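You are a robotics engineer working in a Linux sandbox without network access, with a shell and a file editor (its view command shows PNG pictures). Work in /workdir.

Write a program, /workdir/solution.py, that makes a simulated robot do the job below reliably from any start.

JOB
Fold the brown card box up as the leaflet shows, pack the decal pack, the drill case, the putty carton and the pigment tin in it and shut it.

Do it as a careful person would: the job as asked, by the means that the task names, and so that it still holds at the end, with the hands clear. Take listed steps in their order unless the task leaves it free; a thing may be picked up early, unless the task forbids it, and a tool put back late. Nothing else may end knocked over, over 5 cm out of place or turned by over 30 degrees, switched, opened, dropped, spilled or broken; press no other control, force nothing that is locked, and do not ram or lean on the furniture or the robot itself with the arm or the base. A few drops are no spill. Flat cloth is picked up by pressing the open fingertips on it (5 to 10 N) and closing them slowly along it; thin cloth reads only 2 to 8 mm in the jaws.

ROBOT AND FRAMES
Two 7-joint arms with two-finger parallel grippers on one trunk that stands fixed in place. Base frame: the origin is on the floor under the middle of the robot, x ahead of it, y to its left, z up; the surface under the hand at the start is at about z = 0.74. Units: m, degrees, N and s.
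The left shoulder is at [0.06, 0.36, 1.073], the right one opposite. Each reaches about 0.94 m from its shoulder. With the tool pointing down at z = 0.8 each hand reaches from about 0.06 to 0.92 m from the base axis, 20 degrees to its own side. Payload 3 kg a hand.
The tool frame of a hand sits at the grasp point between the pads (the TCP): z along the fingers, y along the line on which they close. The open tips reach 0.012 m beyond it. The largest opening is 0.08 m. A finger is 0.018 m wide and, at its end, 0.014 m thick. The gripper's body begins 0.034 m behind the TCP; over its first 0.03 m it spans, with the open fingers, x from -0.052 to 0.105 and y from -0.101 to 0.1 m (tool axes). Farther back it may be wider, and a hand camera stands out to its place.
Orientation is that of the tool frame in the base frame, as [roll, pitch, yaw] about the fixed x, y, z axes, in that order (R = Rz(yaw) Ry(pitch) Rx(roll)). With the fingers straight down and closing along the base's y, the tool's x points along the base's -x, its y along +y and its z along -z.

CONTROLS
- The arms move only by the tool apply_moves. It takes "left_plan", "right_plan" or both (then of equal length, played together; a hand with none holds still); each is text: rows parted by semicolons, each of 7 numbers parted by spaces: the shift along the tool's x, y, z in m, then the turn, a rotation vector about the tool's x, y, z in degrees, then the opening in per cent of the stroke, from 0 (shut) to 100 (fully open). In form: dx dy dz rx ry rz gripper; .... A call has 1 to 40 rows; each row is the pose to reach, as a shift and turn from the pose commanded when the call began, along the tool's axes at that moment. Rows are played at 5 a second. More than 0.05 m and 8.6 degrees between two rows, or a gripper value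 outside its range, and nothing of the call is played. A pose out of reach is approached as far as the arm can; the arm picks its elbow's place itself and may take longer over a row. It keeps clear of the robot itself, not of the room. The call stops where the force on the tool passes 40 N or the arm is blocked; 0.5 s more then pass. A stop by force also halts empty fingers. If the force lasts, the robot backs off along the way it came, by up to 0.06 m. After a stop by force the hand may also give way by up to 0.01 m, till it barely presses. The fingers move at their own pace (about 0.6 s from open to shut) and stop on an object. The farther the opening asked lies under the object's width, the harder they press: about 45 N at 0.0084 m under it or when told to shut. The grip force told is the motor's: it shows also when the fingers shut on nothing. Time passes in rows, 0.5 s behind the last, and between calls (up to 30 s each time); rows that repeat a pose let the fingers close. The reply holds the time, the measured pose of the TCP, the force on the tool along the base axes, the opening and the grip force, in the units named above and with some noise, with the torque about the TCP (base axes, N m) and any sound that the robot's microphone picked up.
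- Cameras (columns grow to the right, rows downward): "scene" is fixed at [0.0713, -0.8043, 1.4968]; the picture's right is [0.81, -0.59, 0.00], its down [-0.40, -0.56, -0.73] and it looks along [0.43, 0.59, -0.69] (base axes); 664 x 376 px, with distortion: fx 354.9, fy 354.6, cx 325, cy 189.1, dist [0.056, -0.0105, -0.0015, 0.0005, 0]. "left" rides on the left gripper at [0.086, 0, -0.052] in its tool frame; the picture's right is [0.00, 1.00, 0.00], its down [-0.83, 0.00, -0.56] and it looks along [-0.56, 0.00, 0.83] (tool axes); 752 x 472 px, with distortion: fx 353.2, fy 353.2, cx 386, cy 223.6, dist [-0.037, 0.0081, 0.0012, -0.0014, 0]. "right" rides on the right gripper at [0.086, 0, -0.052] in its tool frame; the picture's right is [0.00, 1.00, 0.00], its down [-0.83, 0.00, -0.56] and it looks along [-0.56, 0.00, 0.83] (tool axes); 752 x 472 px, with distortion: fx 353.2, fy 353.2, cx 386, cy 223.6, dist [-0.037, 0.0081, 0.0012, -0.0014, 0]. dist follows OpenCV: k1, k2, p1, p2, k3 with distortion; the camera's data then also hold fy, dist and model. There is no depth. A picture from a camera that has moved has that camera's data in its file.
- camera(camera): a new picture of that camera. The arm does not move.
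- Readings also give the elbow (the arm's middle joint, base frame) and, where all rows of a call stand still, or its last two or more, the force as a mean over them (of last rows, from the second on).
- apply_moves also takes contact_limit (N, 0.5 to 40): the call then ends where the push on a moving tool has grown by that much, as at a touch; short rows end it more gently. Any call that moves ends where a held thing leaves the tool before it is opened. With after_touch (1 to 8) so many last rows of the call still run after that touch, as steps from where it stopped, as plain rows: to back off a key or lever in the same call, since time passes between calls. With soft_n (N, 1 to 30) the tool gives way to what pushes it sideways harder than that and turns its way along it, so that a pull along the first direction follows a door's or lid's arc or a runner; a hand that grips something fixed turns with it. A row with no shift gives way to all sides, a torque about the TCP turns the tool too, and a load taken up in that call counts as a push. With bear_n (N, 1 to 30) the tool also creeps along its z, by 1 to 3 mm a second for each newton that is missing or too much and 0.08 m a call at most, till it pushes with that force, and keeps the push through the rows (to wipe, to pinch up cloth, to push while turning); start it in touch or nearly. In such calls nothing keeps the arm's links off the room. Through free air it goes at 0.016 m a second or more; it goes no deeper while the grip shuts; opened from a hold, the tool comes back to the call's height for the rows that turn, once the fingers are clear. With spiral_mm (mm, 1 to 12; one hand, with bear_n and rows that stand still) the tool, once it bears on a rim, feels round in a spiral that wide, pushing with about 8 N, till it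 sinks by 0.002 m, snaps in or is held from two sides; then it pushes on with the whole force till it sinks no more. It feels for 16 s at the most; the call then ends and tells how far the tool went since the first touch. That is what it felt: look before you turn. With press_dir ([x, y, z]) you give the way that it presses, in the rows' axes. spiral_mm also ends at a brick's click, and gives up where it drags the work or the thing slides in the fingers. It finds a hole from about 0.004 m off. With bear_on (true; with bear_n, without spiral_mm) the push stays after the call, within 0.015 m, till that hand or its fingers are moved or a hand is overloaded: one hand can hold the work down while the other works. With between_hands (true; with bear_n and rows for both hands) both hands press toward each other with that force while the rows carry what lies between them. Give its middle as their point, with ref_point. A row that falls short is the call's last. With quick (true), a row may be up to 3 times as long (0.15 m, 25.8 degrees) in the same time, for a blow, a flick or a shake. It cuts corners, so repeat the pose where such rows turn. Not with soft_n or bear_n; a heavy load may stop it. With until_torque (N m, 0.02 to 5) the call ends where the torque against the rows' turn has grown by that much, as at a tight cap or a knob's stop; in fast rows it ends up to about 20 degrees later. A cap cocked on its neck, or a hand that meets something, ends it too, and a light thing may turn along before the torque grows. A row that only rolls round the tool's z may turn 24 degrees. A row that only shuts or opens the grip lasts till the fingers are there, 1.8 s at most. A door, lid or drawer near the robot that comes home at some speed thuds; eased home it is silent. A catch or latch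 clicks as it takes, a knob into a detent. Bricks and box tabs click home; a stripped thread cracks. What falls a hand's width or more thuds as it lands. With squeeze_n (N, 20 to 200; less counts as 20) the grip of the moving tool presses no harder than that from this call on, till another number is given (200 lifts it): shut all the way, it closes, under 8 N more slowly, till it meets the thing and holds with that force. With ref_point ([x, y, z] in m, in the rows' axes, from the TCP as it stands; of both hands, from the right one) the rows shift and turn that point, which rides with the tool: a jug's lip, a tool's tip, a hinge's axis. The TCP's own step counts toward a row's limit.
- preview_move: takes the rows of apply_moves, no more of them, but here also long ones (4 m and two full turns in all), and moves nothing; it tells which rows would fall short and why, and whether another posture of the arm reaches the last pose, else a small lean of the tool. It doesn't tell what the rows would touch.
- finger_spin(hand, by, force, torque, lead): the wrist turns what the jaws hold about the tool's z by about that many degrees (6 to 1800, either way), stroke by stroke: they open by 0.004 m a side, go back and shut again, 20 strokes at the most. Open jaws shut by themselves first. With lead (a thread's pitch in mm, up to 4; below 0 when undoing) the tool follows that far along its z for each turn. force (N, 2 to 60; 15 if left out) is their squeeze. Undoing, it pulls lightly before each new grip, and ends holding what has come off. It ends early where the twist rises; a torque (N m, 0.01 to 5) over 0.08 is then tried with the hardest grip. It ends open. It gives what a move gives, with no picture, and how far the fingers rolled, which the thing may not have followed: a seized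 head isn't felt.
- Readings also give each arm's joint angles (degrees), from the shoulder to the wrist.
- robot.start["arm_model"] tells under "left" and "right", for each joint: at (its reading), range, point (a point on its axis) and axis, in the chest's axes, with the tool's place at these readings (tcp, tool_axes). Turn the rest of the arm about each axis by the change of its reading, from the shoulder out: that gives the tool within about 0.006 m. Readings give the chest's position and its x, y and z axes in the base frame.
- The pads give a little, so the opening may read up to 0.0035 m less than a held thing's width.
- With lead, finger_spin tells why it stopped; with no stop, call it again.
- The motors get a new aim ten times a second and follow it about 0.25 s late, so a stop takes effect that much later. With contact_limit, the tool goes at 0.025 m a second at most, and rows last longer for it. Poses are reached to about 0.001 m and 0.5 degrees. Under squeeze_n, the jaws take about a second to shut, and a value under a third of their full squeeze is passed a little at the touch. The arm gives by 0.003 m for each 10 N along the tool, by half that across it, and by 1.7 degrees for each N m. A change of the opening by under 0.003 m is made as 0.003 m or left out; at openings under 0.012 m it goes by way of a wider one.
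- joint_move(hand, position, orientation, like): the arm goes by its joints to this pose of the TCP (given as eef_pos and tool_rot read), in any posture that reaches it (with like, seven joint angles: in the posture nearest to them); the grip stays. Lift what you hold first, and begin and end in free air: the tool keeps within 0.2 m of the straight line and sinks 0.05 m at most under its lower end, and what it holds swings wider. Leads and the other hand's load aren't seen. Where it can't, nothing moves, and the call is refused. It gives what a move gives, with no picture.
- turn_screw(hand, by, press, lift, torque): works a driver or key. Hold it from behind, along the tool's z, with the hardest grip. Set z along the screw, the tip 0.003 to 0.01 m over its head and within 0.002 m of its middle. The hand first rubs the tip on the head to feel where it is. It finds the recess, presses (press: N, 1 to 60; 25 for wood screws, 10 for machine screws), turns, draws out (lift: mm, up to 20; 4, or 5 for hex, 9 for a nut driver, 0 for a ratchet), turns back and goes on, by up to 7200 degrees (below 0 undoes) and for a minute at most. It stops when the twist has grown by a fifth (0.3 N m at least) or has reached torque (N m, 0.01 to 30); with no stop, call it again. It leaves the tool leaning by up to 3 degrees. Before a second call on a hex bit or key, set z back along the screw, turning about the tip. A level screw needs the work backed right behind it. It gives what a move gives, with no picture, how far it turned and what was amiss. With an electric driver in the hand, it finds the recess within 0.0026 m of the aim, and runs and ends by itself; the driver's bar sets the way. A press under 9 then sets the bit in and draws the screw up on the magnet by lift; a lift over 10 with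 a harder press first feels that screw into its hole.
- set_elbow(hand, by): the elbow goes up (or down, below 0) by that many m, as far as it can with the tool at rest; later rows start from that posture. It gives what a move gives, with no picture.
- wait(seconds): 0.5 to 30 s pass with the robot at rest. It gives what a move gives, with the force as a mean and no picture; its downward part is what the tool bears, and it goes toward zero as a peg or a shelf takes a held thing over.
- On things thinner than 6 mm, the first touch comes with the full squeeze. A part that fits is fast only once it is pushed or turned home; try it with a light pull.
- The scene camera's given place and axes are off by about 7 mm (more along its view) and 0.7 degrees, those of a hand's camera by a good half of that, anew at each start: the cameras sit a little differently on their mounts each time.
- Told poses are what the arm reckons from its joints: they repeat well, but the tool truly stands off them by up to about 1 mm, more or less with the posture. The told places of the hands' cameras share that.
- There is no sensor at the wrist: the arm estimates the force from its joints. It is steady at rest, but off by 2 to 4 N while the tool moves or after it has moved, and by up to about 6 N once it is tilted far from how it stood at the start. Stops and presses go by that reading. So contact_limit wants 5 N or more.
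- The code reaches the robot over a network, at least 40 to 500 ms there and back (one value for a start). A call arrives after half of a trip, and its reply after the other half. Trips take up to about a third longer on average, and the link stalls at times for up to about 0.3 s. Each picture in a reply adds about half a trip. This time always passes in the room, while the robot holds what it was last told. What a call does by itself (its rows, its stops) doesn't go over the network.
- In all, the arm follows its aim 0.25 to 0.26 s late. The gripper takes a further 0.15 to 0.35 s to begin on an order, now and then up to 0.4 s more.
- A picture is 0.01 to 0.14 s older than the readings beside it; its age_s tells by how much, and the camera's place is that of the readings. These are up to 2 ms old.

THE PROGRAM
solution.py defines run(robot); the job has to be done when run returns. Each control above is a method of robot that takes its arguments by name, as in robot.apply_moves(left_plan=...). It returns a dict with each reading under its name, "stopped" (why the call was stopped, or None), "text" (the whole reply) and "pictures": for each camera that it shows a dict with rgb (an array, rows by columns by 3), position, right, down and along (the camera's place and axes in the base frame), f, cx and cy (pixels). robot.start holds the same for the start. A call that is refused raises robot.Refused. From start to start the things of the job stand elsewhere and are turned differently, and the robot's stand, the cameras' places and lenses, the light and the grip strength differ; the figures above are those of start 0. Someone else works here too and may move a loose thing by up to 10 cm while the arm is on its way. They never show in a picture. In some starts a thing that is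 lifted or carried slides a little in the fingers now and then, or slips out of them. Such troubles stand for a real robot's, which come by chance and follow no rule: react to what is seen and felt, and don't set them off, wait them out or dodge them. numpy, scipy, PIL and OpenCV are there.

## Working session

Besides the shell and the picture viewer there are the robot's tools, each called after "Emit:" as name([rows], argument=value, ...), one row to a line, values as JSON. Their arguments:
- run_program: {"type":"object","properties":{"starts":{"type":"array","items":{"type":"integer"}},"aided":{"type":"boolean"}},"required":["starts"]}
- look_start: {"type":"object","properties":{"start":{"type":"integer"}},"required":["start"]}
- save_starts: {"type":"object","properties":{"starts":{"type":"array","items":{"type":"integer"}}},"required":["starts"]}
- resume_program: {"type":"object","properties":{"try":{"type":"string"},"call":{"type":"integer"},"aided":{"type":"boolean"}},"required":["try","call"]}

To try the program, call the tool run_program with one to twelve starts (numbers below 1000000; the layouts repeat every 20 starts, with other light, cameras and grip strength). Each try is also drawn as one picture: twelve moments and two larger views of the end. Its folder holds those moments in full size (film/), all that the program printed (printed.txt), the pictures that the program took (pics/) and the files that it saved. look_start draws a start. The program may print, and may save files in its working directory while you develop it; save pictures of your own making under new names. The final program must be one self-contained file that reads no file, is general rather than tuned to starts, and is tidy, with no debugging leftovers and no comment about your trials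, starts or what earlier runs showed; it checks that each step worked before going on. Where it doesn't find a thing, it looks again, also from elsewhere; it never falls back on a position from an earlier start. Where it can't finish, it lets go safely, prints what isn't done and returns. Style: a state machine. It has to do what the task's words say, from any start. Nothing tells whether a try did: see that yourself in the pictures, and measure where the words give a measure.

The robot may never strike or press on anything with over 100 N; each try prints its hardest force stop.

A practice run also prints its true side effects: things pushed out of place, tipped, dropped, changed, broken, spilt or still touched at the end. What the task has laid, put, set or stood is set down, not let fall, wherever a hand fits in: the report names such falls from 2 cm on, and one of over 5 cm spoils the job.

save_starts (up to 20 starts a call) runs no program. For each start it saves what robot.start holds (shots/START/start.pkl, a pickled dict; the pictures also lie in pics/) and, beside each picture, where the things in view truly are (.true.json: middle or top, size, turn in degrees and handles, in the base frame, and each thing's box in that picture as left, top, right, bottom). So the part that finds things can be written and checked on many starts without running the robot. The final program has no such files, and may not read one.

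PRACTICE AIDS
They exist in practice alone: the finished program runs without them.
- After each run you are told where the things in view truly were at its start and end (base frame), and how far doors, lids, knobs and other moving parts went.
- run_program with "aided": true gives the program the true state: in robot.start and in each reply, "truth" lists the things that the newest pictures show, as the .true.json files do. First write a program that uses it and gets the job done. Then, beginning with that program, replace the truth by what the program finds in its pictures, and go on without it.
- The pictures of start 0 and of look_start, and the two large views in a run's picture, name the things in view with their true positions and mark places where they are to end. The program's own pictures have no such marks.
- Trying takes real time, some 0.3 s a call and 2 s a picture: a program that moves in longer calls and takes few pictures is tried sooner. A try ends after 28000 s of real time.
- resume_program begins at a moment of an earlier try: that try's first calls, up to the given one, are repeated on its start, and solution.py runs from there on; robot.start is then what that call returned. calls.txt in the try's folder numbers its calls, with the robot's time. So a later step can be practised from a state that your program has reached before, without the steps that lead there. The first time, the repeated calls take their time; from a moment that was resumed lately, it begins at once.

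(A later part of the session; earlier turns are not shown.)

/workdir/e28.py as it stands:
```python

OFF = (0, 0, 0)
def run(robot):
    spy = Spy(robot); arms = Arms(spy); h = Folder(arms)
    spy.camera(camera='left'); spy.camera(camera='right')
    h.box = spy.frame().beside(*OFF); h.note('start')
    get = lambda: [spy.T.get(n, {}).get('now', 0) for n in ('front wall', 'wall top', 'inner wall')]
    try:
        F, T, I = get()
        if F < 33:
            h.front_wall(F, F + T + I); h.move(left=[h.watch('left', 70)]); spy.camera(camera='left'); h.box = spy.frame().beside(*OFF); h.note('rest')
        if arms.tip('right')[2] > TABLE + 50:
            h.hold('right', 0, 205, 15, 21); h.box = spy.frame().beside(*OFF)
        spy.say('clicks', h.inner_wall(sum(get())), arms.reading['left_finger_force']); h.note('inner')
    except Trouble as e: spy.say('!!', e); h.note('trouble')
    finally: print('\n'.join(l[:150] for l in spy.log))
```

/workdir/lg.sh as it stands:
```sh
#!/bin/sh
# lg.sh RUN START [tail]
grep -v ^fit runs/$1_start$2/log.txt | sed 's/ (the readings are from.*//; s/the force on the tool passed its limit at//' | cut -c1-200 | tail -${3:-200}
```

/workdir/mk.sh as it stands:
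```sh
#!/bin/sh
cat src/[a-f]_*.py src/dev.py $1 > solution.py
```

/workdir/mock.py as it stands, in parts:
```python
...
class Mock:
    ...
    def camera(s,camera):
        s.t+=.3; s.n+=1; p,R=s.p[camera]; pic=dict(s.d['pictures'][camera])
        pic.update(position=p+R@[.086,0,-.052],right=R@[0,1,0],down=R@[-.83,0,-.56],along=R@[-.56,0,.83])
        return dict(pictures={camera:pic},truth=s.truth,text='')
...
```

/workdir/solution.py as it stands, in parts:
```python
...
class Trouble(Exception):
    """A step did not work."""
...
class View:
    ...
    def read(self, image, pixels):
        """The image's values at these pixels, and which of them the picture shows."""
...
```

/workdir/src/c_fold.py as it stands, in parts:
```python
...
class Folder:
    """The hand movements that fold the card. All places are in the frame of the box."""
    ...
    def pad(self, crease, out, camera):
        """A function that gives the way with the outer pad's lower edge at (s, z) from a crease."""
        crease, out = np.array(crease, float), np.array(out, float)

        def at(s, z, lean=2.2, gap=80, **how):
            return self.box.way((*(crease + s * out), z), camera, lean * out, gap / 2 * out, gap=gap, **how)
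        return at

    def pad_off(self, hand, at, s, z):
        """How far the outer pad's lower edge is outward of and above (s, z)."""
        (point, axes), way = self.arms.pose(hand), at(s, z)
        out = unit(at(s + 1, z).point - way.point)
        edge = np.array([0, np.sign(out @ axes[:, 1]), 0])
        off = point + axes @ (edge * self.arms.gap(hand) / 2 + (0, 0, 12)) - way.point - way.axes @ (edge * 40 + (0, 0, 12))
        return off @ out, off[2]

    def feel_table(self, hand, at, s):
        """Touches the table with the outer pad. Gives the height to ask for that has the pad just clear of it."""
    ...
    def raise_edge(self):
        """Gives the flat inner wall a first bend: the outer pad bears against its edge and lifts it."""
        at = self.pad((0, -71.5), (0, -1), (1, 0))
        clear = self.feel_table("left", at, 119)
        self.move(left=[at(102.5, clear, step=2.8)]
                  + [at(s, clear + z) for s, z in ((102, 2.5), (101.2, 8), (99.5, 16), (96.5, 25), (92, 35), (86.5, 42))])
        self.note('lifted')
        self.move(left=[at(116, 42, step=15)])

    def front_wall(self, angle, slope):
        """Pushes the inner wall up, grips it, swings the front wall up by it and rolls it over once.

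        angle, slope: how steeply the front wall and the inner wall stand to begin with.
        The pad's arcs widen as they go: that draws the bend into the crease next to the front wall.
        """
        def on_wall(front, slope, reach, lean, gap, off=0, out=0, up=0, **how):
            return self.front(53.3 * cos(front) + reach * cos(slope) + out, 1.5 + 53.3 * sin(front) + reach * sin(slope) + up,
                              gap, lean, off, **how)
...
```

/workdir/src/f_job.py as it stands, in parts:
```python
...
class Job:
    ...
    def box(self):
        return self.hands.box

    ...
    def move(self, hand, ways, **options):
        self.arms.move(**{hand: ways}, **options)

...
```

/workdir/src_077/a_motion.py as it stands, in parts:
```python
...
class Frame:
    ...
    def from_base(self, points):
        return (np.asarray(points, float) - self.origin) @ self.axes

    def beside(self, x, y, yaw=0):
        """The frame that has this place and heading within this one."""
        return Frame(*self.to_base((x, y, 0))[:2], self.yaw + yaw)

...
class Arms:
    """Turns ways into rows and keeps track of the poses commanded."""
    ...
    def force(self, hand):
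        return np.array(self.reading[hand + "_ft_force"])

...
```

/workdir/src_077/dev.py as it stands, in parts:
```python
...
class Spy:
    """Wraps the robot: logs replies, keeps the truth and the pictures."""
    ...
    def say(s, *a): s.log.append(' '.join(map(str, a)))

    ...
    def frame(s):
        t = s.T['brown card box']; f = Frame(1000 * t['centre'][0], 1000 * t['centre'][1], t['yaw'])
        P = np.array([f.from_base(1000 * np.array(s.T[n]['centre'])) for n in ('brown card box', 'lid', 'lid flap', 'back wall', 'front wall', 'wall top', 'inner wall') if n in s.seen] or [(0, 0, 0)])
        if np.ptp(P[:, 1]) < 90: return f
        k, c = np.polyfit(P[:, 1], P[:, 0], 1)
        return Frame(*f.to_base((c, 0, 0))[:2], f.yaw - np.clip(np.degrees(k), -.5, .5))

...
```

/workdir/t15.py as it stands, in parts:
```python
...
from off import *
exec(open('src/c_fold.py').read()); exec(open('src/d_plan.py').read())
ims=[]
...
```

```bash
cd /workdir && grep -n -A26 'def inner_wall' src_077/c_fold.py; ./lg.sh 084 74 400 | cut -c1-170 | sed -n '82,140p'
```

```text
218:    def inner_wall(self):
219-        """Rolls the inner wall down inside, pinches it to the front wall and presses its tabs home."""
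220-        way = self.front
221-        self.move(left=[way(72, 115, 46), way(72, 84, 46)]
222-                  + [way(s, z, 46, step=14) for s, z in ((38, 85), (13, 79), (-4, 68))]
223-                  + [way(-11, 56, 46, step=8), way(-16, 44, 52, step=7), way(-16, 32, 54, step=7),
224-                     way(-14, 22, 50, step=5), way(-10, 14, 42, step=5, rest=2)])
225-        self.note('down')
226-        self.move(left=[way(-10, 14, 0), way(-6, 14, 0, step=2), way(-3.6, 14, 0, rest=3)], squeeze_n=200)
227-        self.note('shut')
228-        clicks = self.arms.heard.count("click")
229-        self.move(left=[way(-3.6, 14, 0, rest=4), way(-3.6, 10, 0, step=1)], squeeze_n=20)
230-        clicks += self.arms.heard.count("click")
231-        for height in (7, 5.5, 4, 2.5):
232-            self.note('more')
233-            if clicks >= 2 or self.arms.force("left")[2] > 31:
234-                break
235-            self.move(left=[way(-3.6, height, 0, step=1)])
236-            clicks += self.arms.heard.count("click")
237-        self.move(left=[way(-3.6, 12, 0, step=3), way(-3.6, 12, 30, rest=3), way(-3.6, 90, 30)], squeeze_n=200)
238-        return clicks
239-
240-    # Steps 6 and 7: the lid
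241-
242-    def tray(self, pitch=0, **how):
243-        """The left hand's way that holds the front wall, the tray tipped forward on its front edge."""
244-        return self.front(1.5 - 5.1 * cos(pitch) + 36 * sin(pitch), 5.1 * sin(pitch) + 36 * cos(pitch), 0, pitch,
#155 415s lag -0.3 table 1.0 l[0 -151 3] g80 F[1 -1 8]
#157 420s lifted l[-1 -121 46] g80 F[-1 -9 0] r[0 199 5] g80 F[0 7 17] F=2 T=26 I=19 | box [1. 3.4 -0.3] 
#159 426s pushed l[-1 -90 58] g80 F[-3 -4 0] F=6 T=59
#160 430s gripped l[0 -128 29] g3 F[0 4 -1] T=55 I=16 | box [1.1 2.3 -0.2] 
#162 435s swung l[0 -60 80] g3 F[1 -4 -1] r[0 197 5] g80 F[0 4 18] F=88 T=20 I=2 B=2 | box [1.2 2.3 -0.2] 3
#164 442s rolled l[-1 -8 53] g52 F[2 -8 18] S+=90 S-=87 ef+=107 F=91 T=71 I=33 B=0
#167 449s fold seen l[0 -73 190] g80 F[0 -2 -3] F=51 T=38 I=16 | box [1.4 -0.5 0. ] 
  misread T 52/38 I 4/16
== fold [('inner wall', 0)] [ 494 -208  188]
#168 461s over l[0 -55 46] g52 F[-1 0 3] ef+=96 F=91 T=76 I=32
   >> 170 ['stopped in row 7 (right hand):  40 N
!! a move ended early (stopped in row 7 (right hand):  40 N
#170 465s trouble l[1 -63 15] g9 F[0 -1 0] r[-1 194 6] g80 F[1 2 1] ef+=90 ef-=90 T=71 I=110 | box [1.6 5.6 0.1] 
== back_off [('inner wall', 0)] [ 494 -208  188]
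#177 482s find_box seen l[-1 -75 190] g80 F[1 -1 -1] r[1 185 170] g80 F[1 0 0] | box [1.4 0.3 -0. ] 
  misread T 87/70 I 100/108
!! not made ('inner wall', 0) 0 {'F': 90, 'T': 87, 'I': 100, 'S-': 88, 'S+': 89}
#181 497s hold seen l[1 -71 190] g80 F[0 -1 -1] r[-1 196 5] g80 F[-2 -2 19]
== fold [('inner wall', 0)] [ 495 -213  188]
#182 505s over l[0 -52 39] g48 F[0 -2 0] F=86 T=57 I=66
#184 512s shut l[0 -70 14] g29 F[0 -9 2] r[0 198 5] g80 F[0 4 18] ef+=94 ef-=100 F=62 T=13 I=107 | box [0.9 3.2 -0.2] 1
   >> 185 ['stopped in row 5 (right hand):  40 N
!! a move ended early (stopped in row 5 (right hand):  40 N
#185 514s trouble l[-1 -67 13] g29 F[1 2 0] r[0 201 6] g80 F[1 0 2] ef+=96 ef-=93 T=24 I=96 | box [0.3 8.3 -0.3] 
== back_off [('inner wall', 0)] [ 495 -213  188]
#192 531s find_box seen l[0 -78 190] g80 F[0 0 -2] r[0 183 170] g80 F[2 -1 0] F=51 T=34 I=54 | box [1.3 0.8 -0.1] 
  misread T 19/34 I 66/54
!! not made ('inner wall', 0) 0 {'F': 53, 'T': 19, 'I': 66, 'S-': 88, 'S+': 89}
#196 548s hold seen l[0 -71 190] g80 F[1 -1 -2] r[0 196 5] g80 F[-2 -1 19]
== fold [('inner wall', 0)] [ 497 -221  188]
#197 555s over l[0 -53 39] g48 F[-1 0 1] F=86 T=51 I=72
   >> 199 ['stopped in row 7 (right hand):  40 N
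!! a move ended early (stopped in row 7 (right hand):  40 N
#199 560s trouble l[0 -65 14] g29 F[0 -3 1] r[1 197 5] g80 F[3 2 4] ef+=92 ef-=89 F=60 T=29 I=91 | box [1.3 9.7 -0.2] 1
== back_off [('inner wall', 0)] [ 497 -221  188]
#206 576s find_box seen l[-1 -81 190] g80 F[1 0 -1] r[0 179 170] g80 F[2 0 1] F=51 T=33 I=53 | box [1. 0.4 -0.2] 
  misread T 18/33 I 66/53
!! not made ('inner wall', 0) 0 {'F': 52, 'T': 18, 'I': 66, 'S-': 87, 'S+': 90}
#210 592s hold seen l[0 -71 189] g80 F[0 -2 -3] r[-1 197 5] g80 F[-1 -1 19]
== fold [('inner wall', 0)] [ 498 -231  188]
#211 599s over l[1 -53 39] g48 F[-1 -1 -1] F=85 T=51 I=72
   >> 213 ['stopped in row 6 (right hand):  40 N
!! a move ended early (stopped in row 6 (right hand):  40 N
#213 604s trouble l[0 -64 13] g29 F[0 1 -2] r[-1 198 6] g80 F[1 1 0] ef+=88 F=63 T=23 I=97 | box [0.3 9.5 -0.5] 
== back_off [('inner wall', 0)] [ 498 -231  188]
untwist left [ 72  36 -26  87  12  66 -37] [ 51  33   0  87  -4  65 -27]
#221 622s find_box seen l[1 -78 191] g80 F[0 -1 0] r[0 180 170] g80 F[1 0 0] F=51 T=32 I=52 | box [1.2 0.3 -0.2] 
  misread T 17/32 I 65/52
!! not made ('inner wall', 0) 0 {'F': 52, 'T': 17, 'I': 65, 'S-': 88, 'S+': 89}
#225 641s hold seen l[1 -71 190] g80 F[-1 -1 0] r[0 196 5] g80 F[-2 1 18]
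== fold [('inner wall', 0)] [ 501 -241  188]
#226 649s over l[-1 -53 38] g48 F[-1 -2 3] F=86 T=51 I=72
   >> 228 ['stopped in row 6 (right hand):  40 N
!! a move ended early (stopped in row 6 (right hand):  40 N
#228 653s trouble l[-2 -63 14] g29 F[0 0 -1] r[0 196 6] g80 F[1 1 3] F=63 T=23 I=97 | box [1.4 10.6 -0. ] 1
== back_off [('inner wall', 0)] [ 501 -241  188]
#235 669s find_box seen l[-1 -80 190] g80 F[-1 0 -1] r[0 180 170] g80 F[1 -1 0] F=51 T=33 I=53 | box [1.1 0.2 -0.1] 
  misread T 20/33 I 67/53
!! not made ('inner wall', 0) 0 {'F': 52, 'T': 20, 'I': 67, 'S-': 87, 'S+': 89}
```

```bash
cd /workdir && for s in 60 68 70 73 74 75 76 77; do echo "-- $s"; grep -E ' lag .* table| lifted| rolled| shut l| over l' runs/084_start$s/log.txt | head -8 | cut -c1-150; done
```

```text
-- 60
#24 55s over l[25 -25 40] g80 F[6 1 4] S+=136
#25 56s over l[22 -25 37] g80 F[11 0 9] S+=140 eb+=-6 ef+=-6
#26 57s over l[20 -24 35] g80 F[13 -2 13] S+=143 eb+=-12 ef+=-12
#27 58s over l[18 -24 33] g80 F[15 -4 18] S+=146 eb+=-20 ef+=-20
#137 314s lag 0.3 table 0.3 l[0 -151 2] g80 F[3 1 7]
#139 319s lifted l[-1 -121 45] g80 F[0 -7 2] r[0 199 5] g79 F[-1 6 20] T=32 I=18 | box [0.3 2.9 -0.2] 
#146 339s rolled l[-1 -6 50] g51 F[2 -5 12] ef+=98 F=91 T=83 I=22 B=-0
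#150 355s over l[0 -55 46] g52 F[2 -2 4] r[0 195 5] g79 F[0 2 21] ef+=95 F=91 T=85 I=20
-- 68
#105 268s lag -0.5 table 1.8 l[0 -151 3] g80 F[3 -2 6]
#107 273s lifted l[-2 -122 47] g80 F[-1 -7 2] r[0 198 5] g79 F[-2 7 20] F=2 T=28 I=18 | box [0.4 1.4 -0.4] 
#114 295s rolled l[-1 -6 52] g52 F[1 -8 14] ef+=103 F=91 T=74 I=32 B=0
#131 340s over l[0 -55 45] g52 F[0 0 2] F=91 T=78 I=30
#133 347s shut l[0 -70 14] g9 F[-1 -6 1] ef+=90 ef-=90 T=71 I=109
#253 639s shut l[0 -119 110] g50 F[0 2 0] r[0 35 43] g80 F[-3 1 3] B=88 L=93 | box [0.3 -6. 0.1] 
-- 70
#104 267s lag -0.0 table 0.7 l[-1 -151 2] g80 F[2 -2 10]
#106 272s lifted l[0 -118 45] g80 F[0 0 2] r[0 199 5] g80 F[0 5 21] T=2 | box [-0.6 2.5 -0.1] 
#127 338s rolled l[0 -5 47] g50 F[0 -2 7] ef-=98 T=21 I=103
#131 355s over l[1 -55 45] g52 F[1 -1 4] ef+=94 ef-=95 F=90 T=16 I=98
#133 361s shut l[0 -71 12] g29 F[1 -8 1] ef+=89 ef-=90 F=64 T=8 I=107 | box [-0.9 0.6 -0.1] 
#160 438s rolled l[-1 -6 47] g50 F[0 -3 6] T=19 I=105
#164 455s over l[0 -55 44] g52 F[0 -1 5] F=90 T=15 I=99
#184 516s rolled l[0 -5 47] g50 F[1 -2 7] T=19 I=104
-- 73
#103 286s lag 0.6 table 1.1 l[-1 -151 3] g80 F[1 2 8]
#105 290s lifted l[-1 -120 45] g80 F[-1 0 -1] r[1 199 5] g80 F[0 3 18] T=3 | box [-0.4 2.5 -0.2] 
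#125 358s rolled l[-2 -7 53] g51 F[2 -5 20] ef+=102 ef-=104 F=91 T=27 I=86
#129 376s over l[1 -56 44] g52 F[-2 1 4] ef+=96 ef-=96 F=90 T=24 I=91
#131 382s shut l[2 -66 15] g30 F[1 10 1] r[2 188 5] g80 F[-1 -10 18] ef+=90 ef-=90 T=16 I=134 B=-11 L=8 | box [0.1 -7. 0.1] 3
#132 386s shut l[0 -72 15] g9 F[-2 -8 8] r[2 192 5] g80 F[-1 -1 17] T=57 I=122 B=-0 L=0 | box [-0.7 -4. -0.1] 
#147 434s over l[1 -54 39] g48 F[-2 -3 1] F=86 T=37 I=87
#149 440s shut l[0 -70 15] g29 F[0 -5 0] r[1 198 5] g80 F[-2 1 17] ef+=100 ef-=103 F=58 T=22 I=99 | box [-0.6 4.2 0. ] 1
-- 74
#61 145s over l[-1 -142 5] g80 F[-3 2 23] r[25 25 39] g80 F[7 0 3] S+=135 | box [-0.9 -0.4 0.5] 
#155 415s lag -0.3 table 1.0 l[0 -151 3] g80 F[1 -1 8]
#157 420s lifted l[-1 -121 46] g80 F[-1 -9 0] r[0 199 5] g80 F[0 7 17] F=2 T=26 I=19 | box [1. 3.4 -0.3] 
#164 442s rolled l[-1 -8 53] g52 F[2 -8 18] S+=90 S-=87 ef+=107 F=91 T=71 I=33 B=0
#168 461s over l[0 -55 46] g52 F[-1 0 3] ef+=96 F=91 T=76 I=32
#182 505s over l[0 -52 39] g48 F[0 -2 0] F=86 T=57 I=66
#184 512s shut l[0 -70 14] g29 F[0 -9 2] r[0 198 5] g80 F[0 4 18] ef+=94 ef-=100 F=62 T=13 I=107 | box [0.9 3.2 -0.2] 1
#197 555s over l[0 -53 39] g48 F[-1 0 1] F=86 T=51 I=72
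-- 75
#24 58s over l[26 -24 40] g80 F[3 0 3] S+=136
#25 59s over l[23 -24 37] g80 F[7 -2 7] S+=140 eb+=-6 ef+=-6
#26 61s over l[21 -23 35] g80 F[11 -4 12] S+=143 eb+=-13 ef+=-13
#27 62s over l[20 -24 33] g80 F[12 -7 17] S+=147 eb+=-20 ef+=-20
#115 297s lag 0.1 table 1.1 l[0 -150 3] g80 F[1 -1 8]
#117 301s lifted l[-1 -121 45] g80 F[0 -8 3] r[0 199 5] g80 F[0 7 19] T=28 I=20 | box [0.5 3.3 -0. ] 
#124 323s rolled l[0 -7 51] g51 F[2 -7 13] S-=88 ef+=100 F=91 T=78 I=28 B=-0
#128 340s over l[0 -55 46] g52 F[-1 -1 5] ef+=96 F=91 T=81 I=26
-- 76
#180 449s lag -0.9 table 1.2 l[0 -150 3] g80 F[1 0 7]
#182 453s lifted l[0 -121 46] g80 F[3 -9 3] r[0 199 5] g80 F[1 4 20] F=3 T=28 I=18 | box [-1.1 3.5 -0.6] 
#189 475s rolled l[0 -7 51] g51 F[2 -8 14] ef+=100 F=91 T=82 I=23 B=0
#193 491s over l[1 -54 46] g52 F[-1 0 4] ef+=95 F=91 T=88 I=19
#195 497s shut l[1 -67 17] g9 F[1 -2 6] ef+=90 ef-=90 T=72 I=108
#300 768s shut l[0 -119 110] g50 F[1 4 0] r[1 34 42] g80 F[0 0 4] eb+=90 eb-=90 B=88 L=94 | box [-0.9 -6.5 -0.1] 
-- 77
#118 331s lag 0.4 table 0.8 l[1 -151 2] g80 F[0 -1 10]
#120 336s lifted l[0 -121 45] g80 F[-1 -8 3] r[0 199 5] g80 F[0 7 19] F=2 T=27 I=19 | box [-0.4 3.9 -0.3] 
#127 359s rolled l[0 -6 48] g51 F[0 -3 8] ef+=97 F=91 T=92 I=20 B=-0
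#132 380s over l[-1 -56 45] g52 F[0 0 4] ef+=94 ef-=90 F=90 T=92 I=16
#146 424s over l[-1 -53 38] g48 F[1 1 2]
#148 430s shut l[1 -68 13] g9 F[2 0 1]
#259 736s shut l[0 -120 109] g50 F[0 3 1] r[0 34 42] g80 F[1 0 2] B=89 L=94 | box [0.2 -5.4 -0. ] 
#272 776s shut l[-1 -120 111] g50 F[0 1 0] r[-1 34 42] g80 F[0 -2 1] S-=90
```

```bash
cd /workdir && for s in 70 73; do ./lg.sh 084 $s 900 | grep -B12 -m1 ' lifted' | cut -c1-150 | grep -E 'box|lag|hold'; done; sed -n '100,104p' runs/084_start73/calls.txt | cut -c1-150; cp -r src src_084
```

```text
#84 203s fold seen r[40 72 190] g80 F[0 0 -2] eb+=96 | box [-0.4 0.7 -0.1] 
#88 212s hold seen l[38 -70 191] g80 F[1 -1 0] r[-1 191 170] g80 F[0 1 0]
#92 219s hold seen l[39 -70 190] g80 F[0 -1 -1] r[0 196 5] g80 F[-2 -2 21]
#102 259s fold seen l[-41 -70 190] g80 F[0 -2 1] ef-=96 | box [-0.1 -0.5 -0. ] 
#104 267s lag -0.0 table 0.7 l[-1 -151 2] g80 F[2 -2 10]
#106 272s lifted l[0 -118 45] g80 F[0 0 2] r[0 199 5] g80 F[0 5 21] T=2 | box [-0.6 2.5 -0.1] 
#87 226s hold seen l[37 -69 190] g80 F[-1 2 0] r[-1 191 169] g80 F[-1 -1 -1]
#91 234s hold seen l[40 -70 190] g80 F[0 2 1] r[0 196 5] g80 F[-3 -4 17] | box [-0.6 -0.8 0. ] 
#103 286s lag 0.6 table 1.1 l[-1 -151 3] g80 F[1 2 8]
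#105 290s lifted l[-1 -120 45] g80 F[-1 0 -1] r[1 199 5] g80 F[0 3 18] T=3 | box [-0.4 2.5 -0.2] 
100 275.2 s apply_moves
101 275.8 s camera
102 282.7 s apply_moves
103 285.6 s apply_moves
104 286.9 s apply_moves
```

```bash
cd /workdir && cat > e29.py <<'EOF'

OFF = (0.6, 0.8, 0)
REST, UP = 2, 0.7
def run(robot):
    spy = Spy(robot); arms = Arms(spy); h = Folder(arms)
    spy.camera(camera='left'); spy.camera(camera='right')
    h.box = spy.frame().beside(*OFF); h.note('start')
    def note(tag):
        spy.say(tag, np.array(h.pad_off('left', at, 0, 0)), h.box.axes.T @ arms.force('left'), h.box.axes.T @ arms.force('right'), [spy.T.get(n, {}).get('now') for n in ('front wall', 'wall top', 'inner wall')], h.box.from_base(spy.frame().origin)[1].round(1))
    try:
        at = h.pad((0, -71.5), (0, -1), (1, 0))
        clear = h.feel_table("left", at, 119) + UP; note('clear')
        h.move(left=[at(102.5, clear, step=2.8, rest=REST)] + [at(s, clear + z) for s, z in ((102, 2.5), (101.2, 8), (99.5, 16), (96.5, 25), (92, 35), (86.5, 42))]); note('lifted')
        h.move(left=[at(116, 42, step=15)]); note('off')
    except Trouble as e: spy.say('!!', e); h.note('trouble')
    finally: print('\n'.join(l[:150] for l in spy.log))
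EOF
./mk.sh e29.py
```

```text
(no output)
```

Emit:
resume_program(try="runs/084_start73", call=101, aided=true)

```text
start 73: the program ran to its end; ended at 290 s after 7 calls; force stops 0; side effects: swap box lid is still touched; picture: runs/086_start73/film.png
truly, at the start (base frame, m): brown card box middle [0.528, -0.108, 0.741], turned -176.0 degrees; decal pack middle [0.511, 0.215, 0.756], turned -90.0 degrees; brown card box inside top [0.528, -0.11, 0.743], turned -176.0 degrees; drill case middle [0.451, 0.171, 0.756], turned -81.0 degrees; putty carton middle [0.58, 0.21, 0.757], turned -83.0 degrees; pigment tin middle [0.391, 0.232, 0.757], turned -86.0 degrees; box leaflet middle [0.838, -0.03, 0.873], turned -86.0 degrees; brown card box left side middle [0.646, -0.099, 0.741], turned to -0.0 degrees (shut 90.0, open 0.0); brown card box left back ear middle [0.653, -0.196, 0.741], turned to 0.0 degrees (shut 90.0, open 0.0); supplies board middle [0.488, 0.204, 0.744], turned -86.0 degrees; brown card box left front ear middle [0.638, -0.001, 0.741], turned to -0.0 degrees (shut 90.0, open 0.0); brown card box back wall middle [0.536, -0.206, 0.741], turned to -0.0 degrees (shut 90.0, open 0.0); brown card box left lid wing middle [0.65, -0.293, 0.741], turned to 0.0 degrees (shut 90.0, open 0.0); brown card box front wall middle [0.52, -0.01, 0.741], turned to -0.0 degrees (shut 90.0, open 0.0); brown card box lid middle [0.543, -0.299, 0.741], turned to 0.0 degrees (shut 90.0, open 0.0); brown card box wall top middle [0.518, 0.02, 0.741], turned to -0.0 degrees (shut 90.0, open 0.0)
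truly, at the end (base frame, m): brown card box middle [0.488, -0.136, 0.742], turned -180.0 degrees; decal pack middle [0.511, 0.215, 0.756], turned -90.0 degrees; brown card box inside top [0.488, -0.138, 0.743], turned -180.0 degrees; drill case middle [0.451, 0.171, 0.756], turned -81.0 degrees; pigment tin middle [0.391, 0.232, 0.757], turned -86.0 degrees; brown card box lid middle [0.488, -0.328, 0.741], turned to 0.0 degrees (shut 90.0, open 0.0); brown card box inner wall middle [0.487, 0.021, 0.747], turned to 3.0 degrees (shut 90.0, open 0.0); brown card box wall top middle [0.487, -0.008, 0.742], turned to 7.7 degrees (shut 90.0, open 0.0); brown card box front wall middle [0.487, -0.038, 0.742], turned to -0.0 degrees (shut 90.0, open 0.0); brown card box lid flap middle [0.488, -0.416, 0.742], turned to 0.4 degrees (shut 90.0, open 0.0); brown card box back wall middle [0.488, -0.235, 0.741], turned to -0.0 degrees (shut 90.0, open 0.0); brown card box right lid wing middle [0.381, -0.331, 0.741], turned to 0.1 degrees (shut 90.0, open 0.0); brown card box left lid wing middle [0.595, -0.331, 0.742], turned to 0.3 degrees (shut 90.0, open 0.0); brown card box right front ear middle [0.423, -0.072, 0.77], turned to 96.1 degrees (shut 90.0, open 0.0); brown card box left front ear middle [0.551, -0.071, 0.77], turned to 96.0 degrees (shut 90.0, open 0.0); brown card box left back ear middle [0.552, -0.203, 0.77], turned to 93.7 degrees (shut 90.0, open 0.0)
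truly, parts that move: brown card box left side turns from 90 (shut) to 0 (open) degrees: -0 at the start, -0 to 86.7 on the way, 86.7 at the end; brown card box left back ear turns from 90 (shut) to 0 (open) degrees: 0 at the start, 0 to 93.8 on the way, 93.7 at the end; brown card box left front ear turns from 90 (shut) to 0 (open) degrees: -0 at the start, -0 to 96 on the way, 96 at the end; brown card box back wall turns from 90 (shut) to 0 (open) degrees: -0 at the start, -0.1 to -0 on the way, -0 at the end; brown card box left lid wing turns from 90 (shut) to 0 (open) degrees: 0 at the start, 0 to 0.3 on the way, 0.3 at the end; brown card box front wall turns from 90 (shut) to 0 (open) degrees: -0 at the start, -0 to 2.8 on the way, -0 at the end; brown card box lid turns from 90 (shut) to 0 (open) degrees: 0 at the start, 0 to 0.1 on the way, 0 at the end; brown card box wall top turns from 90 (shut) to 0 (open) degrees: -0 at the start, -0.2 to 27.2 on the way, 7.7 at the end
#2 276s start l[-42 -71 190] g80 F[1 1 0] r[0 196 5] g80 F[-1 -3 17] S-=87 eb+=96 eb-=94 ef+=96 ef-=96 | box [-0.6 -0.8 0. ] 
#4 283s lag 0.7 table 1.1 l[-1 -152 3] g80 F[1 -3 8]
clear [120.1   1. ] [ 1.4 -1.7  0.1] [-1.1 -2.7 16.6] [0.0, -0.1, 0.1] -0.8
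lifted [91.1 45.3] [-2.2 -8.1  2.4] [-0.3  3.3 16.6] [2.8, 27.2, 18.0] 1.2
off [117.   42.2] [-2.2 -0.6  0.2] [-0.1  3.3 16.3] [-0.0, 7.7, 3.0] 1.2
```

```bash
cd /workdir && python3 - <<'EOF'
import re
p='src/c_fold.py'; s=open(p).read()
a=s.index("        clear = self.feel_table(\"left\", at, 119)"); b=s.index("    def front_wall(")
s=s[:a]+'''        clear = self.feel_table("left", at, 119) - 0.3
        self.move(left=[at(102.5, clear, step=2.8, rest=2)]
                  + [at(s, clear + z) for s, z in ((102, 2.5), (101.2, 8), (99.5, 16), (96.5, 25), (92, 35), (86, 43))])
        self.note('lifted')
        bearing = self.arms.force("left")
        self.move(left=[at(116, 42, step=15)])
        self.note('off')
        if (self.arms.force("left") - bearing) @ self.box.axes[:, 1] < 3.5:
            raise Trouble("the edge has slipped off the pad")

'''+s[b:]
a=s.index("        way = self.front\n        if slope < 128:"); b=s.index("        clicks = self.arms.heard.count(\"click\")")
s=s[:a]+'''        def pads(outer, inner, z, **how):
            return way((outer + inner) / 2, z, outer - inner, **how)

        way = self.front
        closing = [pads(*each, step=6, rest=1) for each in ((6, -42, 37), (5, -35, 29), (4, -28, 22), (4, -22, 17), (3.5, -16, 15), (3, -11, 14))]
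        if slope < 128:
            self.move(left=[way(72, 115, 46), way(72, 84, 46)]
                      + [way(s, z, 46, step=14) for s, z in ((38, 85), (13, 79), (-4, 68))]
                      + [way(-11, 56, 46, step=8), way(-16, 44, 52, step=7)])
        elif slope < 235:
            self.move(left=[way(62, 90, 56, 32, 28), way(58, 33, 56, 32, 28, step=25), way(30, 36, 56, 32, 28, step=14),
                            way(4, 42, 56, 32, 28, step=9), way(4, 41, 48, 15, 24), way(6, 38, 49, 0, 24.5)])
        else:
            self.move(left=[pads(12, -36, 90), pads(12, -36, 42, step=16)])
        self.note('over')
        self.move(left=closing + [way(-3, 14, 0, rest=3)], squeeze_n=200)
        self.note('shut')
        for _ in range(3):
            if self.arms.gap("left") < 11.5:
                break
            # As the hand leans outward, the inner pad lifts the wall, whose tabs drag on the floor.
            gap = self.arms.gap("left")
            self.move(left=[pads(3, -gap - 1, 14, rest=3), way(3 - gap / 2, 14, 0, rest=2), way(-1.5, 14, 0, 8, rest=2), way(-3, 14, 0, rest=2)])
            self.note('ratchet')
'''+s[b:]
open(p,'w').write(s)
EOF
./mk.sh e28.py; python3 lint.py solution.py | grep -v 'unused local\|in top'; grep -n 'camera' runs/084_start70/calls.txt | sed -n '30,48p' | tr '\n' ' '; ./lg.sh 084 70 900 | grep -A3 -m1 ' rolled' | cut -c1-150
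```

```text
unused globals ['Job', '_', 'outline_of', 'run']
unused method Job run
unused method Spy save
unread attrs []
longest line 211 lines 1762
130:130 345.2 s camera 145:145 387.7 s camera 148:148 397.3 s camera 149:149 398.0 s camera 153:153 412.1 s camera 163:163 444.6 s camera 172:172 475.6 s camera 173:173 476.3 s camera 177:177 492.6 s camera 187:187 523.3 s camera 196:196 552.9 s camera 197:197 553.5 s camera 201:201 571.2 s camera 211:211 602.0 s camera 220:220 634.0 s camera 221:221 634.6 s camera 225:225 651.5 s camera 241:241 692.6 s camera 247:247 720.7 s camera #127 338s rolled l[0 -5 47] g50 F[0 -2 7] ef-=98 T=21 I=103
#130 344s fold seen l[1 -74 190] g80 F[0 0 1] F=51 T=8 I=57 | box [-0.1 -1.5 0.1] 
  misread F 47/51 T 60/8 I 4/57
== fold [('inner wall', 0)] [ 502 -168  184]
```

Emit:
resume_program(try="runs/084_start74", call=167, aided=true)

```text
start 74: the program ran to its end; ended at 477 s after 10 calls; force stops 3, the hardest at 40 N; side effects: swap box lid is still touched; picture: runs/087_start74/film.png
truly, at the start (base frame, m): brown card box middle [0.549, -0.284, 0.741], turned -169.0 degrees; decal pack middle [0.499, 0.182, 0.756], turned 14.0 degrees; brown card box inside top [0.549, -0.285, 0.743], turned -169.0 degrees; drill case middle [0.557, 0.134, 0.756], turned 23.0 degrees; putty carton middle [0.487, 0.25, 0.757], turned 21.0 degrees; pigment tin middle [0.513, 0.061, 0.757], turned 18.0 degrees; supplies board middle [0.516, 0.162, 0.744], turned 18.0 degrees; folded blue t-shirt middle [0.787, 0.341, 0.771], turned -89.0 degrees; brown card box right side middle [0.433, -0.306, 0.741], turned to -0.0 degrees (shut 90.0, open 0.0); brown card box right front ear middle [0.415, -0.21, 0.741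], turned to -0.0 degrees (shut 90.0, open 0.0); brown card box front wall middle [0.53, -0.187, 0.741], turned to -0.0 degrees (shut 90.0, open 0.0); folded blue t-shirt middle [0.797, 0.345, 0.75], turned -91.0 degrees; brown card box wall top middle [0.525, -0.158, 0.741], turned to -0.0 degrees (shut 90.0, open 0.0); brown card box right back ear middle [0.452, -0.402, 0.741], turned to 0.0 degrees (shut 90.0, open 0.0); brown card box inner wall middle [0.519, -0.129, 0.741], turned to -0.0 degrees (shut 90.0, open 0.0); brown card box back wall middle [0.568, -0.38, 0.741], turned to -0.0 degrees (shut 90.0, open 0.0)
truly, at the end (base frame, m): brown card box middle [0.494, -0.208, 0.742], turned -171.0 degrees; decal pack middle [0.499, 0.182, 0.756], turned 14.0 degrees; brown card box inside top [0.494, -0.209, 0.743], turned -171.0 degrees; drill case middle [0.557, 0.134, 0.756], turned 23.0 degrees; putty carton middle [0.487, 0.25, 0.757], turned 21.0 degrees; pigment tin middle [0.513, 0.061, 0.757], turned 18.0 degrees; brown card box lid middle [0.523, -0.397, 0.741], turned to 0.0 degrees (shut 90.0, open 0.0); brown card box wall top middle [0.483, -0.14, 0.795], turned to 79.1 degrees (shut 90.0, open 0.0); brown card box inner wall middle [0.484, -0.144, 0.77], turned to 100.0 degrees (shut 90.0, open 0.0); brown card box lid flap middle [0.537, -0.484, 0.742], turned to 0.2 degrees (shut 90.0, open 0.0); brown card box front wall middle [0.482, -0.137, 0.768], turned to 89.6 degrees (shut 90.0, open 0.0); brown card box back wall middle [0.509, -0.305, 0.741], turned to -0.0 degrees (shut 90.0, open 0.0); brown card box right front ear middle [0.422, -0.15, 0.768], turned to 89.6 degrees (shut 90.0, open 0.0); brown card box left front ear middle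 [0.545, -0.13, 0.769], turned to 89.6 degrees (shut 90.0, open 0.0); brown card box left lid wing middle [0.629, -0.383, 0.742], turned to 0.1 degrees (shut 90.0, open 0.0); brown card box right lid wing middle [0.418, -0.416, 0.742], turned to 0.1 degrees (shut 90.0, open 0.0)
truly, parts that move: brown card box right side turns from 90 (shut) to 0 (open) degrees: -0 at the start, -0 to 154.6 on the way, 89.7 at the end; brown card box right front ear turns from 90 (shut) to 0 (open) degrees: -0 at the start, -50.4 to 165 on the way, 89.6 at the end; brown card box front wall turns from 90 (shut) to 0 (open) degrees: -0 at the start, -0.2 to 91.1 on the way, 89.6 at the end; brown card box wall top turns from 90 (shut) to 0 (open) degrees: -0 at the start, -0.7 to 90.8 on the way, 79.1 at the end; brown card box right back ear turns from 90 (shut) to 0 (open) degrees: 0 at the start, -50.7 to 162.6 on the way, 94.4 at the end; brown card box inner wall turns from 90 (shut) to 0 (open) degrees: -0 at the start, -0 to 108.9 on the way, 100 at the end; brown card box back wall turns from 90 (shut) to 0 (open) degrees: -0 at the start, -0.2 to 2.9 on the way, -0 at the end; brown card box right lid wing turns from 90 (shut) to 0 (open) degrees: 0 at the start, 0 to 0.1 on the way, 0.1 at the end
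#2 450s start l[-1 -73 190] g80 F[0 -1 -3] r[-2 195 5] g80 F[0 4 18] eb+=94 eb-=96 F=51 T=38 I=16 | box [0. 0. 0.] 
#3 458s over l[0 -54 46] g52 F[-2 -2 4] ef+=96 ef-=95 F=91 T=76 I=32
#4 462s shut l[0 -63 21] g20 F[-1 4 12] ef+=90 ef-=90 T=91 I=71
#5 467s ratchet l[-1 -68 17] g9 F[1 -5 8] T=71 I=109
#6 469s more l[-1 -68 17] g9 F[3 -11 17]
#7 471s more l[-1 -68 16] g9 F[5 -14 23]
#8 472s more T=75 I=105
   >> 9 ['heard: click, click']
#9 474s more l[-1 -68 15] g9 F[3 -14 28] T=80 I=101
clicks 2 0.1
#10 477s inner l[0 -67 100] g30 F[1 1 -3]
```

Emit:
resume_program(try="runs/084_start70", call=130, aided=true)

```text
start 70: the program ran to its end; ended at 370 s after 12 calls; force stops 1, the hardest at 47 N; side effects: swap box lid is still touched; picture: runs/088_start70/film.png
truly, at the start (base frame, m): brown card box middle [0.436, -0.178, 0.741], turned -178.0 degrees; decal pack middle [0.627, 0.169, 0.756], turned -97.0 degrees; brown card box inside top [0.436, -0.18, 0.743], turned -178.0 degrees; drill case middle [0.561, 0.133, 0.756], turned -88.0 degrees; putty carton middle [0.694, 0.156, 0.757], turned -90.0 degrees; pigment tin middle [0.509, 0.2, 0.757], turned -93.0 degrees; brown card box left side middle [0.554, -0.175, 0.741], turned to -0.0 degrees (shut 90.0, open 0.0); folded blue t-shirt middle [0.737, 0.391, 0.771], turned -89.0 degrees; brown card box left front ear middle [0.551, -0.078, 0.741], turned to -0.0 degrees (shut 90.0, open 0.0); brown card box left back ear middle [0.556, -0.273, 0.741], turned to 0.0 degrees (shut 90.0, open 0.0); supplies board middle [0.603, 0.161, 0.744], turned -93.0 degrees; folded blue t-shirt middle [0.747, 0.395, 0.75], turned -91.0 degrees; brown card box front wall middle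 [0.433, -0.08, 0.741], turned to -0.0 degrees (shut 90.0, open 0.0); brown card box back wall middle [0.438, -0.277, 0.741], turned to -0.0 degrees (shut 90.0, open 0.0); brown card box wall top middle [0.432, -0.05, 0.741], turned to -0.0 degrees (shut 90.0, open 0.0); brown card box inner wall middle [0.431, -0.021, 0.741], turned to 0.0 degrees (shut 90.0, open 0.0)
truly, at the end (base frame, m): brown card box middle [0.502, -0.167, 0.742], turned -176.0 degrees; brown card box inside top [0.502, -0.169, 0.743], turned -176.0 degrees; drill case middle [0.561, 0.133, 0.756], turned -88.0 degrees; pigment tin middle [0.509, 0.2, 0.757], turned -93.0 degrees; brown card box lid middle [0.517, -0.358, 0.741], turned to 0.0 degrees (shut 90.0, open 0.0); brown card box inner wall middle [0.496, -0.087, 0.801], turned to 69.1 degrees (shut 90.0, open 0.0); brown card box wall top middle [0.494, -0.063, 0.787], turned to 35.3 degrees (shut 90.0, open 0.0); brown card box lid flap middle [0.523, -0.446, 0.742], turned to 0.5 degrees (shut 90.0, open 0.0); brown card box front wall middle [0.495, -0.079, 0.763], turned to 52.0 degrees (shut 90.0, open 0.0); brown card box back wall middle [0.51, -0.265, 0.741], turned to -0.0 degrees (shut 90.0, open 0.0); brown card box right front ear middle [0.434, -0.103, 0.769], turned to 88.8 degrees (shut 90.0, open 0.0); brown card box left front ear middle [0.56, -0.094, 0.769], turned to 88.8 degrees (shut 90.0, open 0.0); brown card box right lid wing middle [0.41, -0.369, 0.742], turned to 0.4 degrees (shut 90.0, open 0.0); brown card box left lid wing middle [0.624, -0.353, 0.742], turned to 0.2 degrees (shut 90.0, open 0.0); brown card box right side middle [0.41, -0.174, 0.768], turned to 88.1 degrees (shut 90.0, open 0.0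); brown card box left side middle [0.594, -0.16, 0.768], turned to 88.0 degrees (shut 90.0, open 0.0)
truly, parts that move: brown card box left side turns from 90 (shut) to 0 (open) degrees: -0 at the start, -0 to 149.2 on the way, 88 at the end; brown card box left front ear turns from 90 (shut) to 0 (open) degrees: -0 at the start, -30.3 to 162.8 on the way, 88.8 at the end; brown card box left back ear turns from 90 (shut) to 0 (open) degrees: 0 at the start, -30.7 to 163.7 on the way, 95.2 at the end; brown card box front wall turns from 90 (shut) to 0 (open) degrees: -0 at the start, -0.2 to 90.9 on the way, 52 at the end; brown card box back wall turns from 90 (shut) to 0 (open) degrees: -0 at the start, -1.1 to 0.9 on the way, -0 at the end; brown card box wall top turns from 90 (shut) to 0 (open) degrees: -0 at the start, -0.7 to 63.1 on the way, 35.3 at the end; brown card box inner wall turns from 90 (shut) to 0 (open) degrees: 0 at the start, 0 to 121.9 on the way, 69.1 at the end; brown card box left lid wing turns from 90 (shut) to 0 (open) degrees: 0 at the start, 0 to 0.2 on the way, 0.2 at the end
#2 345s start l[1 -72 190] g80 F[0 0 2] r[1 196 5] g80 F[0 2 19] eb+=95 eb-=95 F=51 T=8 I=57 | box [0. 0. 0.] 
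#3 352s over l[0 -55 45] g52 F[0 0 5] ef+=94 ef-=96 F=90 T=16 I=98
#4 357s shut l[0 -68 14] g9 F[0 3 1] ef+=90 ef-=90 T=57 I=122
#5 359s more l[0 -68 14] g9 F[5 -3 10]
#6 361s more l[0 -68 14] g9 F[4 -4 15] T=60 I=120
#7 362s more l[0 -68 13] g9 F[5 -6 19]
#8 363s more
#9 364s more l[0 -68 13] g9 F[8 -8 23]
#10 366s more
#11 367s more l[-1 -68 13] g9 F[9 -10 31] T=63 I=116
clicks 0 0.0
#12 370s inner l[0 -68 100] g80 F[1 0 1] F=52 T=35 I=69
```

Emit:
resume_program(try="runs/077_start43", call=122, aided=true)

```text
start 43: the program ran to its end; ended at 379 s after 19 calls; force stops 1, the hardest at 40 N; side effects: swap box front is still touched; swap box inner is still touched; swap box lid is still touched; picture: runs/089_start43/film.png
truly, at the start (base frame, m): brown card box middle [0.437, -0.297, 0.741], turned -8.0 degrees; decal pack middle [0.392, 0.14, 0.756], turned 168.0 degrees; brown card box inside top [0.437, -0.295, 0.743], turned -8.0 degrees; drill case middle [0.362, 0.209, 0.756], turned 177.0 degrees; putty carton middle [0.373, 0.074, 0.757], turned 175.0 degrees; pigment tin middle [0.434, 0.254, 0.757], turned 172.0 degrees; brown card box right back ear middle [0.568, -0.218, 0.741], turned to 0.0 degrees (shut 90.0, open 0.0); brown card box right side middle [0.553, -0.314, 0.741], turned to -0.0 degrees (shut 90.0, open 0.0); brown card box right lid wing middle [0.571, -0.121, 0.741], turned to 0.0 degrees (shut 90.0, open 0.0); brown card box back wall middle [0.451, -0.2, 0.741], turned to -0.0 degrees (shut 90.0, open 0.0); box leaflet middle [0.8, -0.192, 0.873], turned -82.0 degrees; brown card box lid middle [0.465, -0.108, 0.741], turned to 0.0 degrees (shut 90.0, open 0.0); brown card box right front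 ear middle [0.539, -0.411, 0.741], turned to -0.0 degrees (shut 90.0, open 0.0); folded blue t-shirt middle [0.687, 0.341, 0.771], turned -89.0 degrees; brown card box front wall middle [0.422, -0.394, 0.741], turned to -0.0 degrees (shut 90.0, open 0.0); supplies board middle [0.386, 0.165, 0.744], turned 172.0 degrees
truly, at the end (base frame, m): brown card box middle [0.494, -0.227, 0.742], turned -168.0 degrees; brown card box inside top [0.494, -0.229, 0.743], turned -168.0 degrees; brown card box inner wall middle [0.482, -0.169, 0.771], turned to 88.6 degrees (shut 90.0, open 0.0); brown card box front wall middle [0.48, -0.157, 0.768], turned to 90.1 degrees (shut 90.0, open 0.0); brown card box lid middle [0.533, -0.414, 0.741], turned to -0.0 degrees (shut 90.0, open 0.0); brown card box wall top middle [0.48, -0.16, 0.796], turned to 78.2 degrees (shut 90.0, open 0.0); brown card box right front ear middle [0.419, -0.173, 0.769], turned to 89.7 degrees (shut 90.0, open 0.0); brown card box left front ear middle [0.542, -0.148, 0.769], turned to 90.1 degrees (shut 90.0, open 0.0); brown card box lid flap middle [0.551, -0.501, 0.742], turned to 0.1 degrees (shut 90.0, open 0.0); brown card box back wall middle [0.514, -0.323, 0.741], turned to 0.1 degrees (shut 90.0, open 0.0); brown card box right lid wing middle [0.429, -0.439, 0.742], turned to 0.2 degrees (shut 90.0, open 0.0); brown card box left lid wing middle [0.638, -0.396, 0.742], turned to 0.5 degrees (shut 90.0, open 0.0); brown card box right side middle [0.404, -0.246, 0.768], turned to 89.4 degrees (shut 90.0, open 0.0); brown card box left side middle [0.584, -0.208, 0.768], turned to 88.7 degrees (shut 90.0, open 0.0); brown card box right back ear middle [0.446, -0.304, 0.768], turned to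 94.3 degrees (shut 90.0, open 0.0); brown card box left back ear middle [0.569, -0.279, 0.769], turned to 93.4 degrees (shut 90.0, open 0.0)
truly, parts that move: brown card box right back ear turns from 90 (shut) to 0 (open) degrees: 0 at the start, 0 to 94.4 on the way, 94.3 at the end; brown card box right side turns from 90 (shut) to 0 (open) degrees: -0 at the start, -0 to 90.1 on the way, 89.4 at the end; brown card box right lid wing turns from 90 (shut) to 0 (open) degrees: 0 at the start, 0 to 0.2 on the way, 0.2 at the end; brown card box back wall turns from 90 (shut) to 0 (open) degrees: -0 at the start, -0.1 to 2.2 on the way, 0.1 at the end; brown card box lid turns from 90 (shut) to 0 (open) degrees: 0 at the start, 0 to 0.1 on the way, -0 at the end; brown card box right front ear turns from 90 (shut) to 0 (open) degrees: -0 at the start, -0 to 96.1 on the way, 89.7 at the end; brown card box front wall turns from 90 (shut) to 0 (open) degrees: -0 at the start, -0.1 to 90.8 on the way, 90.1 at the end; brown card box lid flap turns from 90 (shut) to 0 (open) degrees: 0.1 at the start, 0.1 to 0.1 on the way, 0.1 at the end
#2 326s start l[-40 -69 191] g80 F[0 0 -1] r[1 198 5] g80 F[-1 -3 18] S+=86 S-=87 eb+=94 eb-=94 ef+=95 ef-=95 | box [0. 0. 0.] 
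#4 333s lag 0.7 table 0.6 l[0 -151 2] g80 F[1 1 8]
#6 338s lifted l[-1 -121 45] g80 F[-2 -8 1] r[1 202 5] g80 F[0 5 16] F=2 T=26 I=20 | box [-0.5 3.1 -0.2] 
#7 340s off l[0 -148 43] g80 F[-2 -1 0] F=-0 T=8 I=4
#8 344s pushed l[0 -90 58] g80 F[-1 -4 0] F=6 T=59 I=19
#9 347s gripped l[0 -128 29] g3 F[1 3 -1] T=57 I=16
#11 352s swung l[0 -61 80] g3 F[2 -3 1] r[1 200 5] g80 F[0 2 17] F=88 T=21 I=2 B=2
#13 359s rolled l[-1 -7 51] g51 F[2 -7 12] S+=89 F=91 T=83 I=23 B=-0
#16 365s rest l[1 -72 190] g80 F[1 -1 -1] F=51 T=45 I=10 | box [0. 0. 0.] 
#17 372s over l[-1 -56 45] g52 F[0 -1 3] S-=89 F=91 T=87 I=20
#18 377s shut l[0 -64 19] g20 F[1 8 7] ef+=90 ef-=90 T=90 I=74
   >> 19 ['stopped in row 6 (right hand): the force on the tool passed its limit at 40 N (the readings are from after the stop); the commande']
!! a move ended early (stopped in row 6 (right hand): the force on the tool passed its limit at 40 N (the readings are from after the stop))
#19 379s trouble l[0 -62 15] g18 F[1 -4 3] r[2 197 5] g80 F[0 -2 2] T=79 I=87 | box [-0.4 1.2 -0.3]
```

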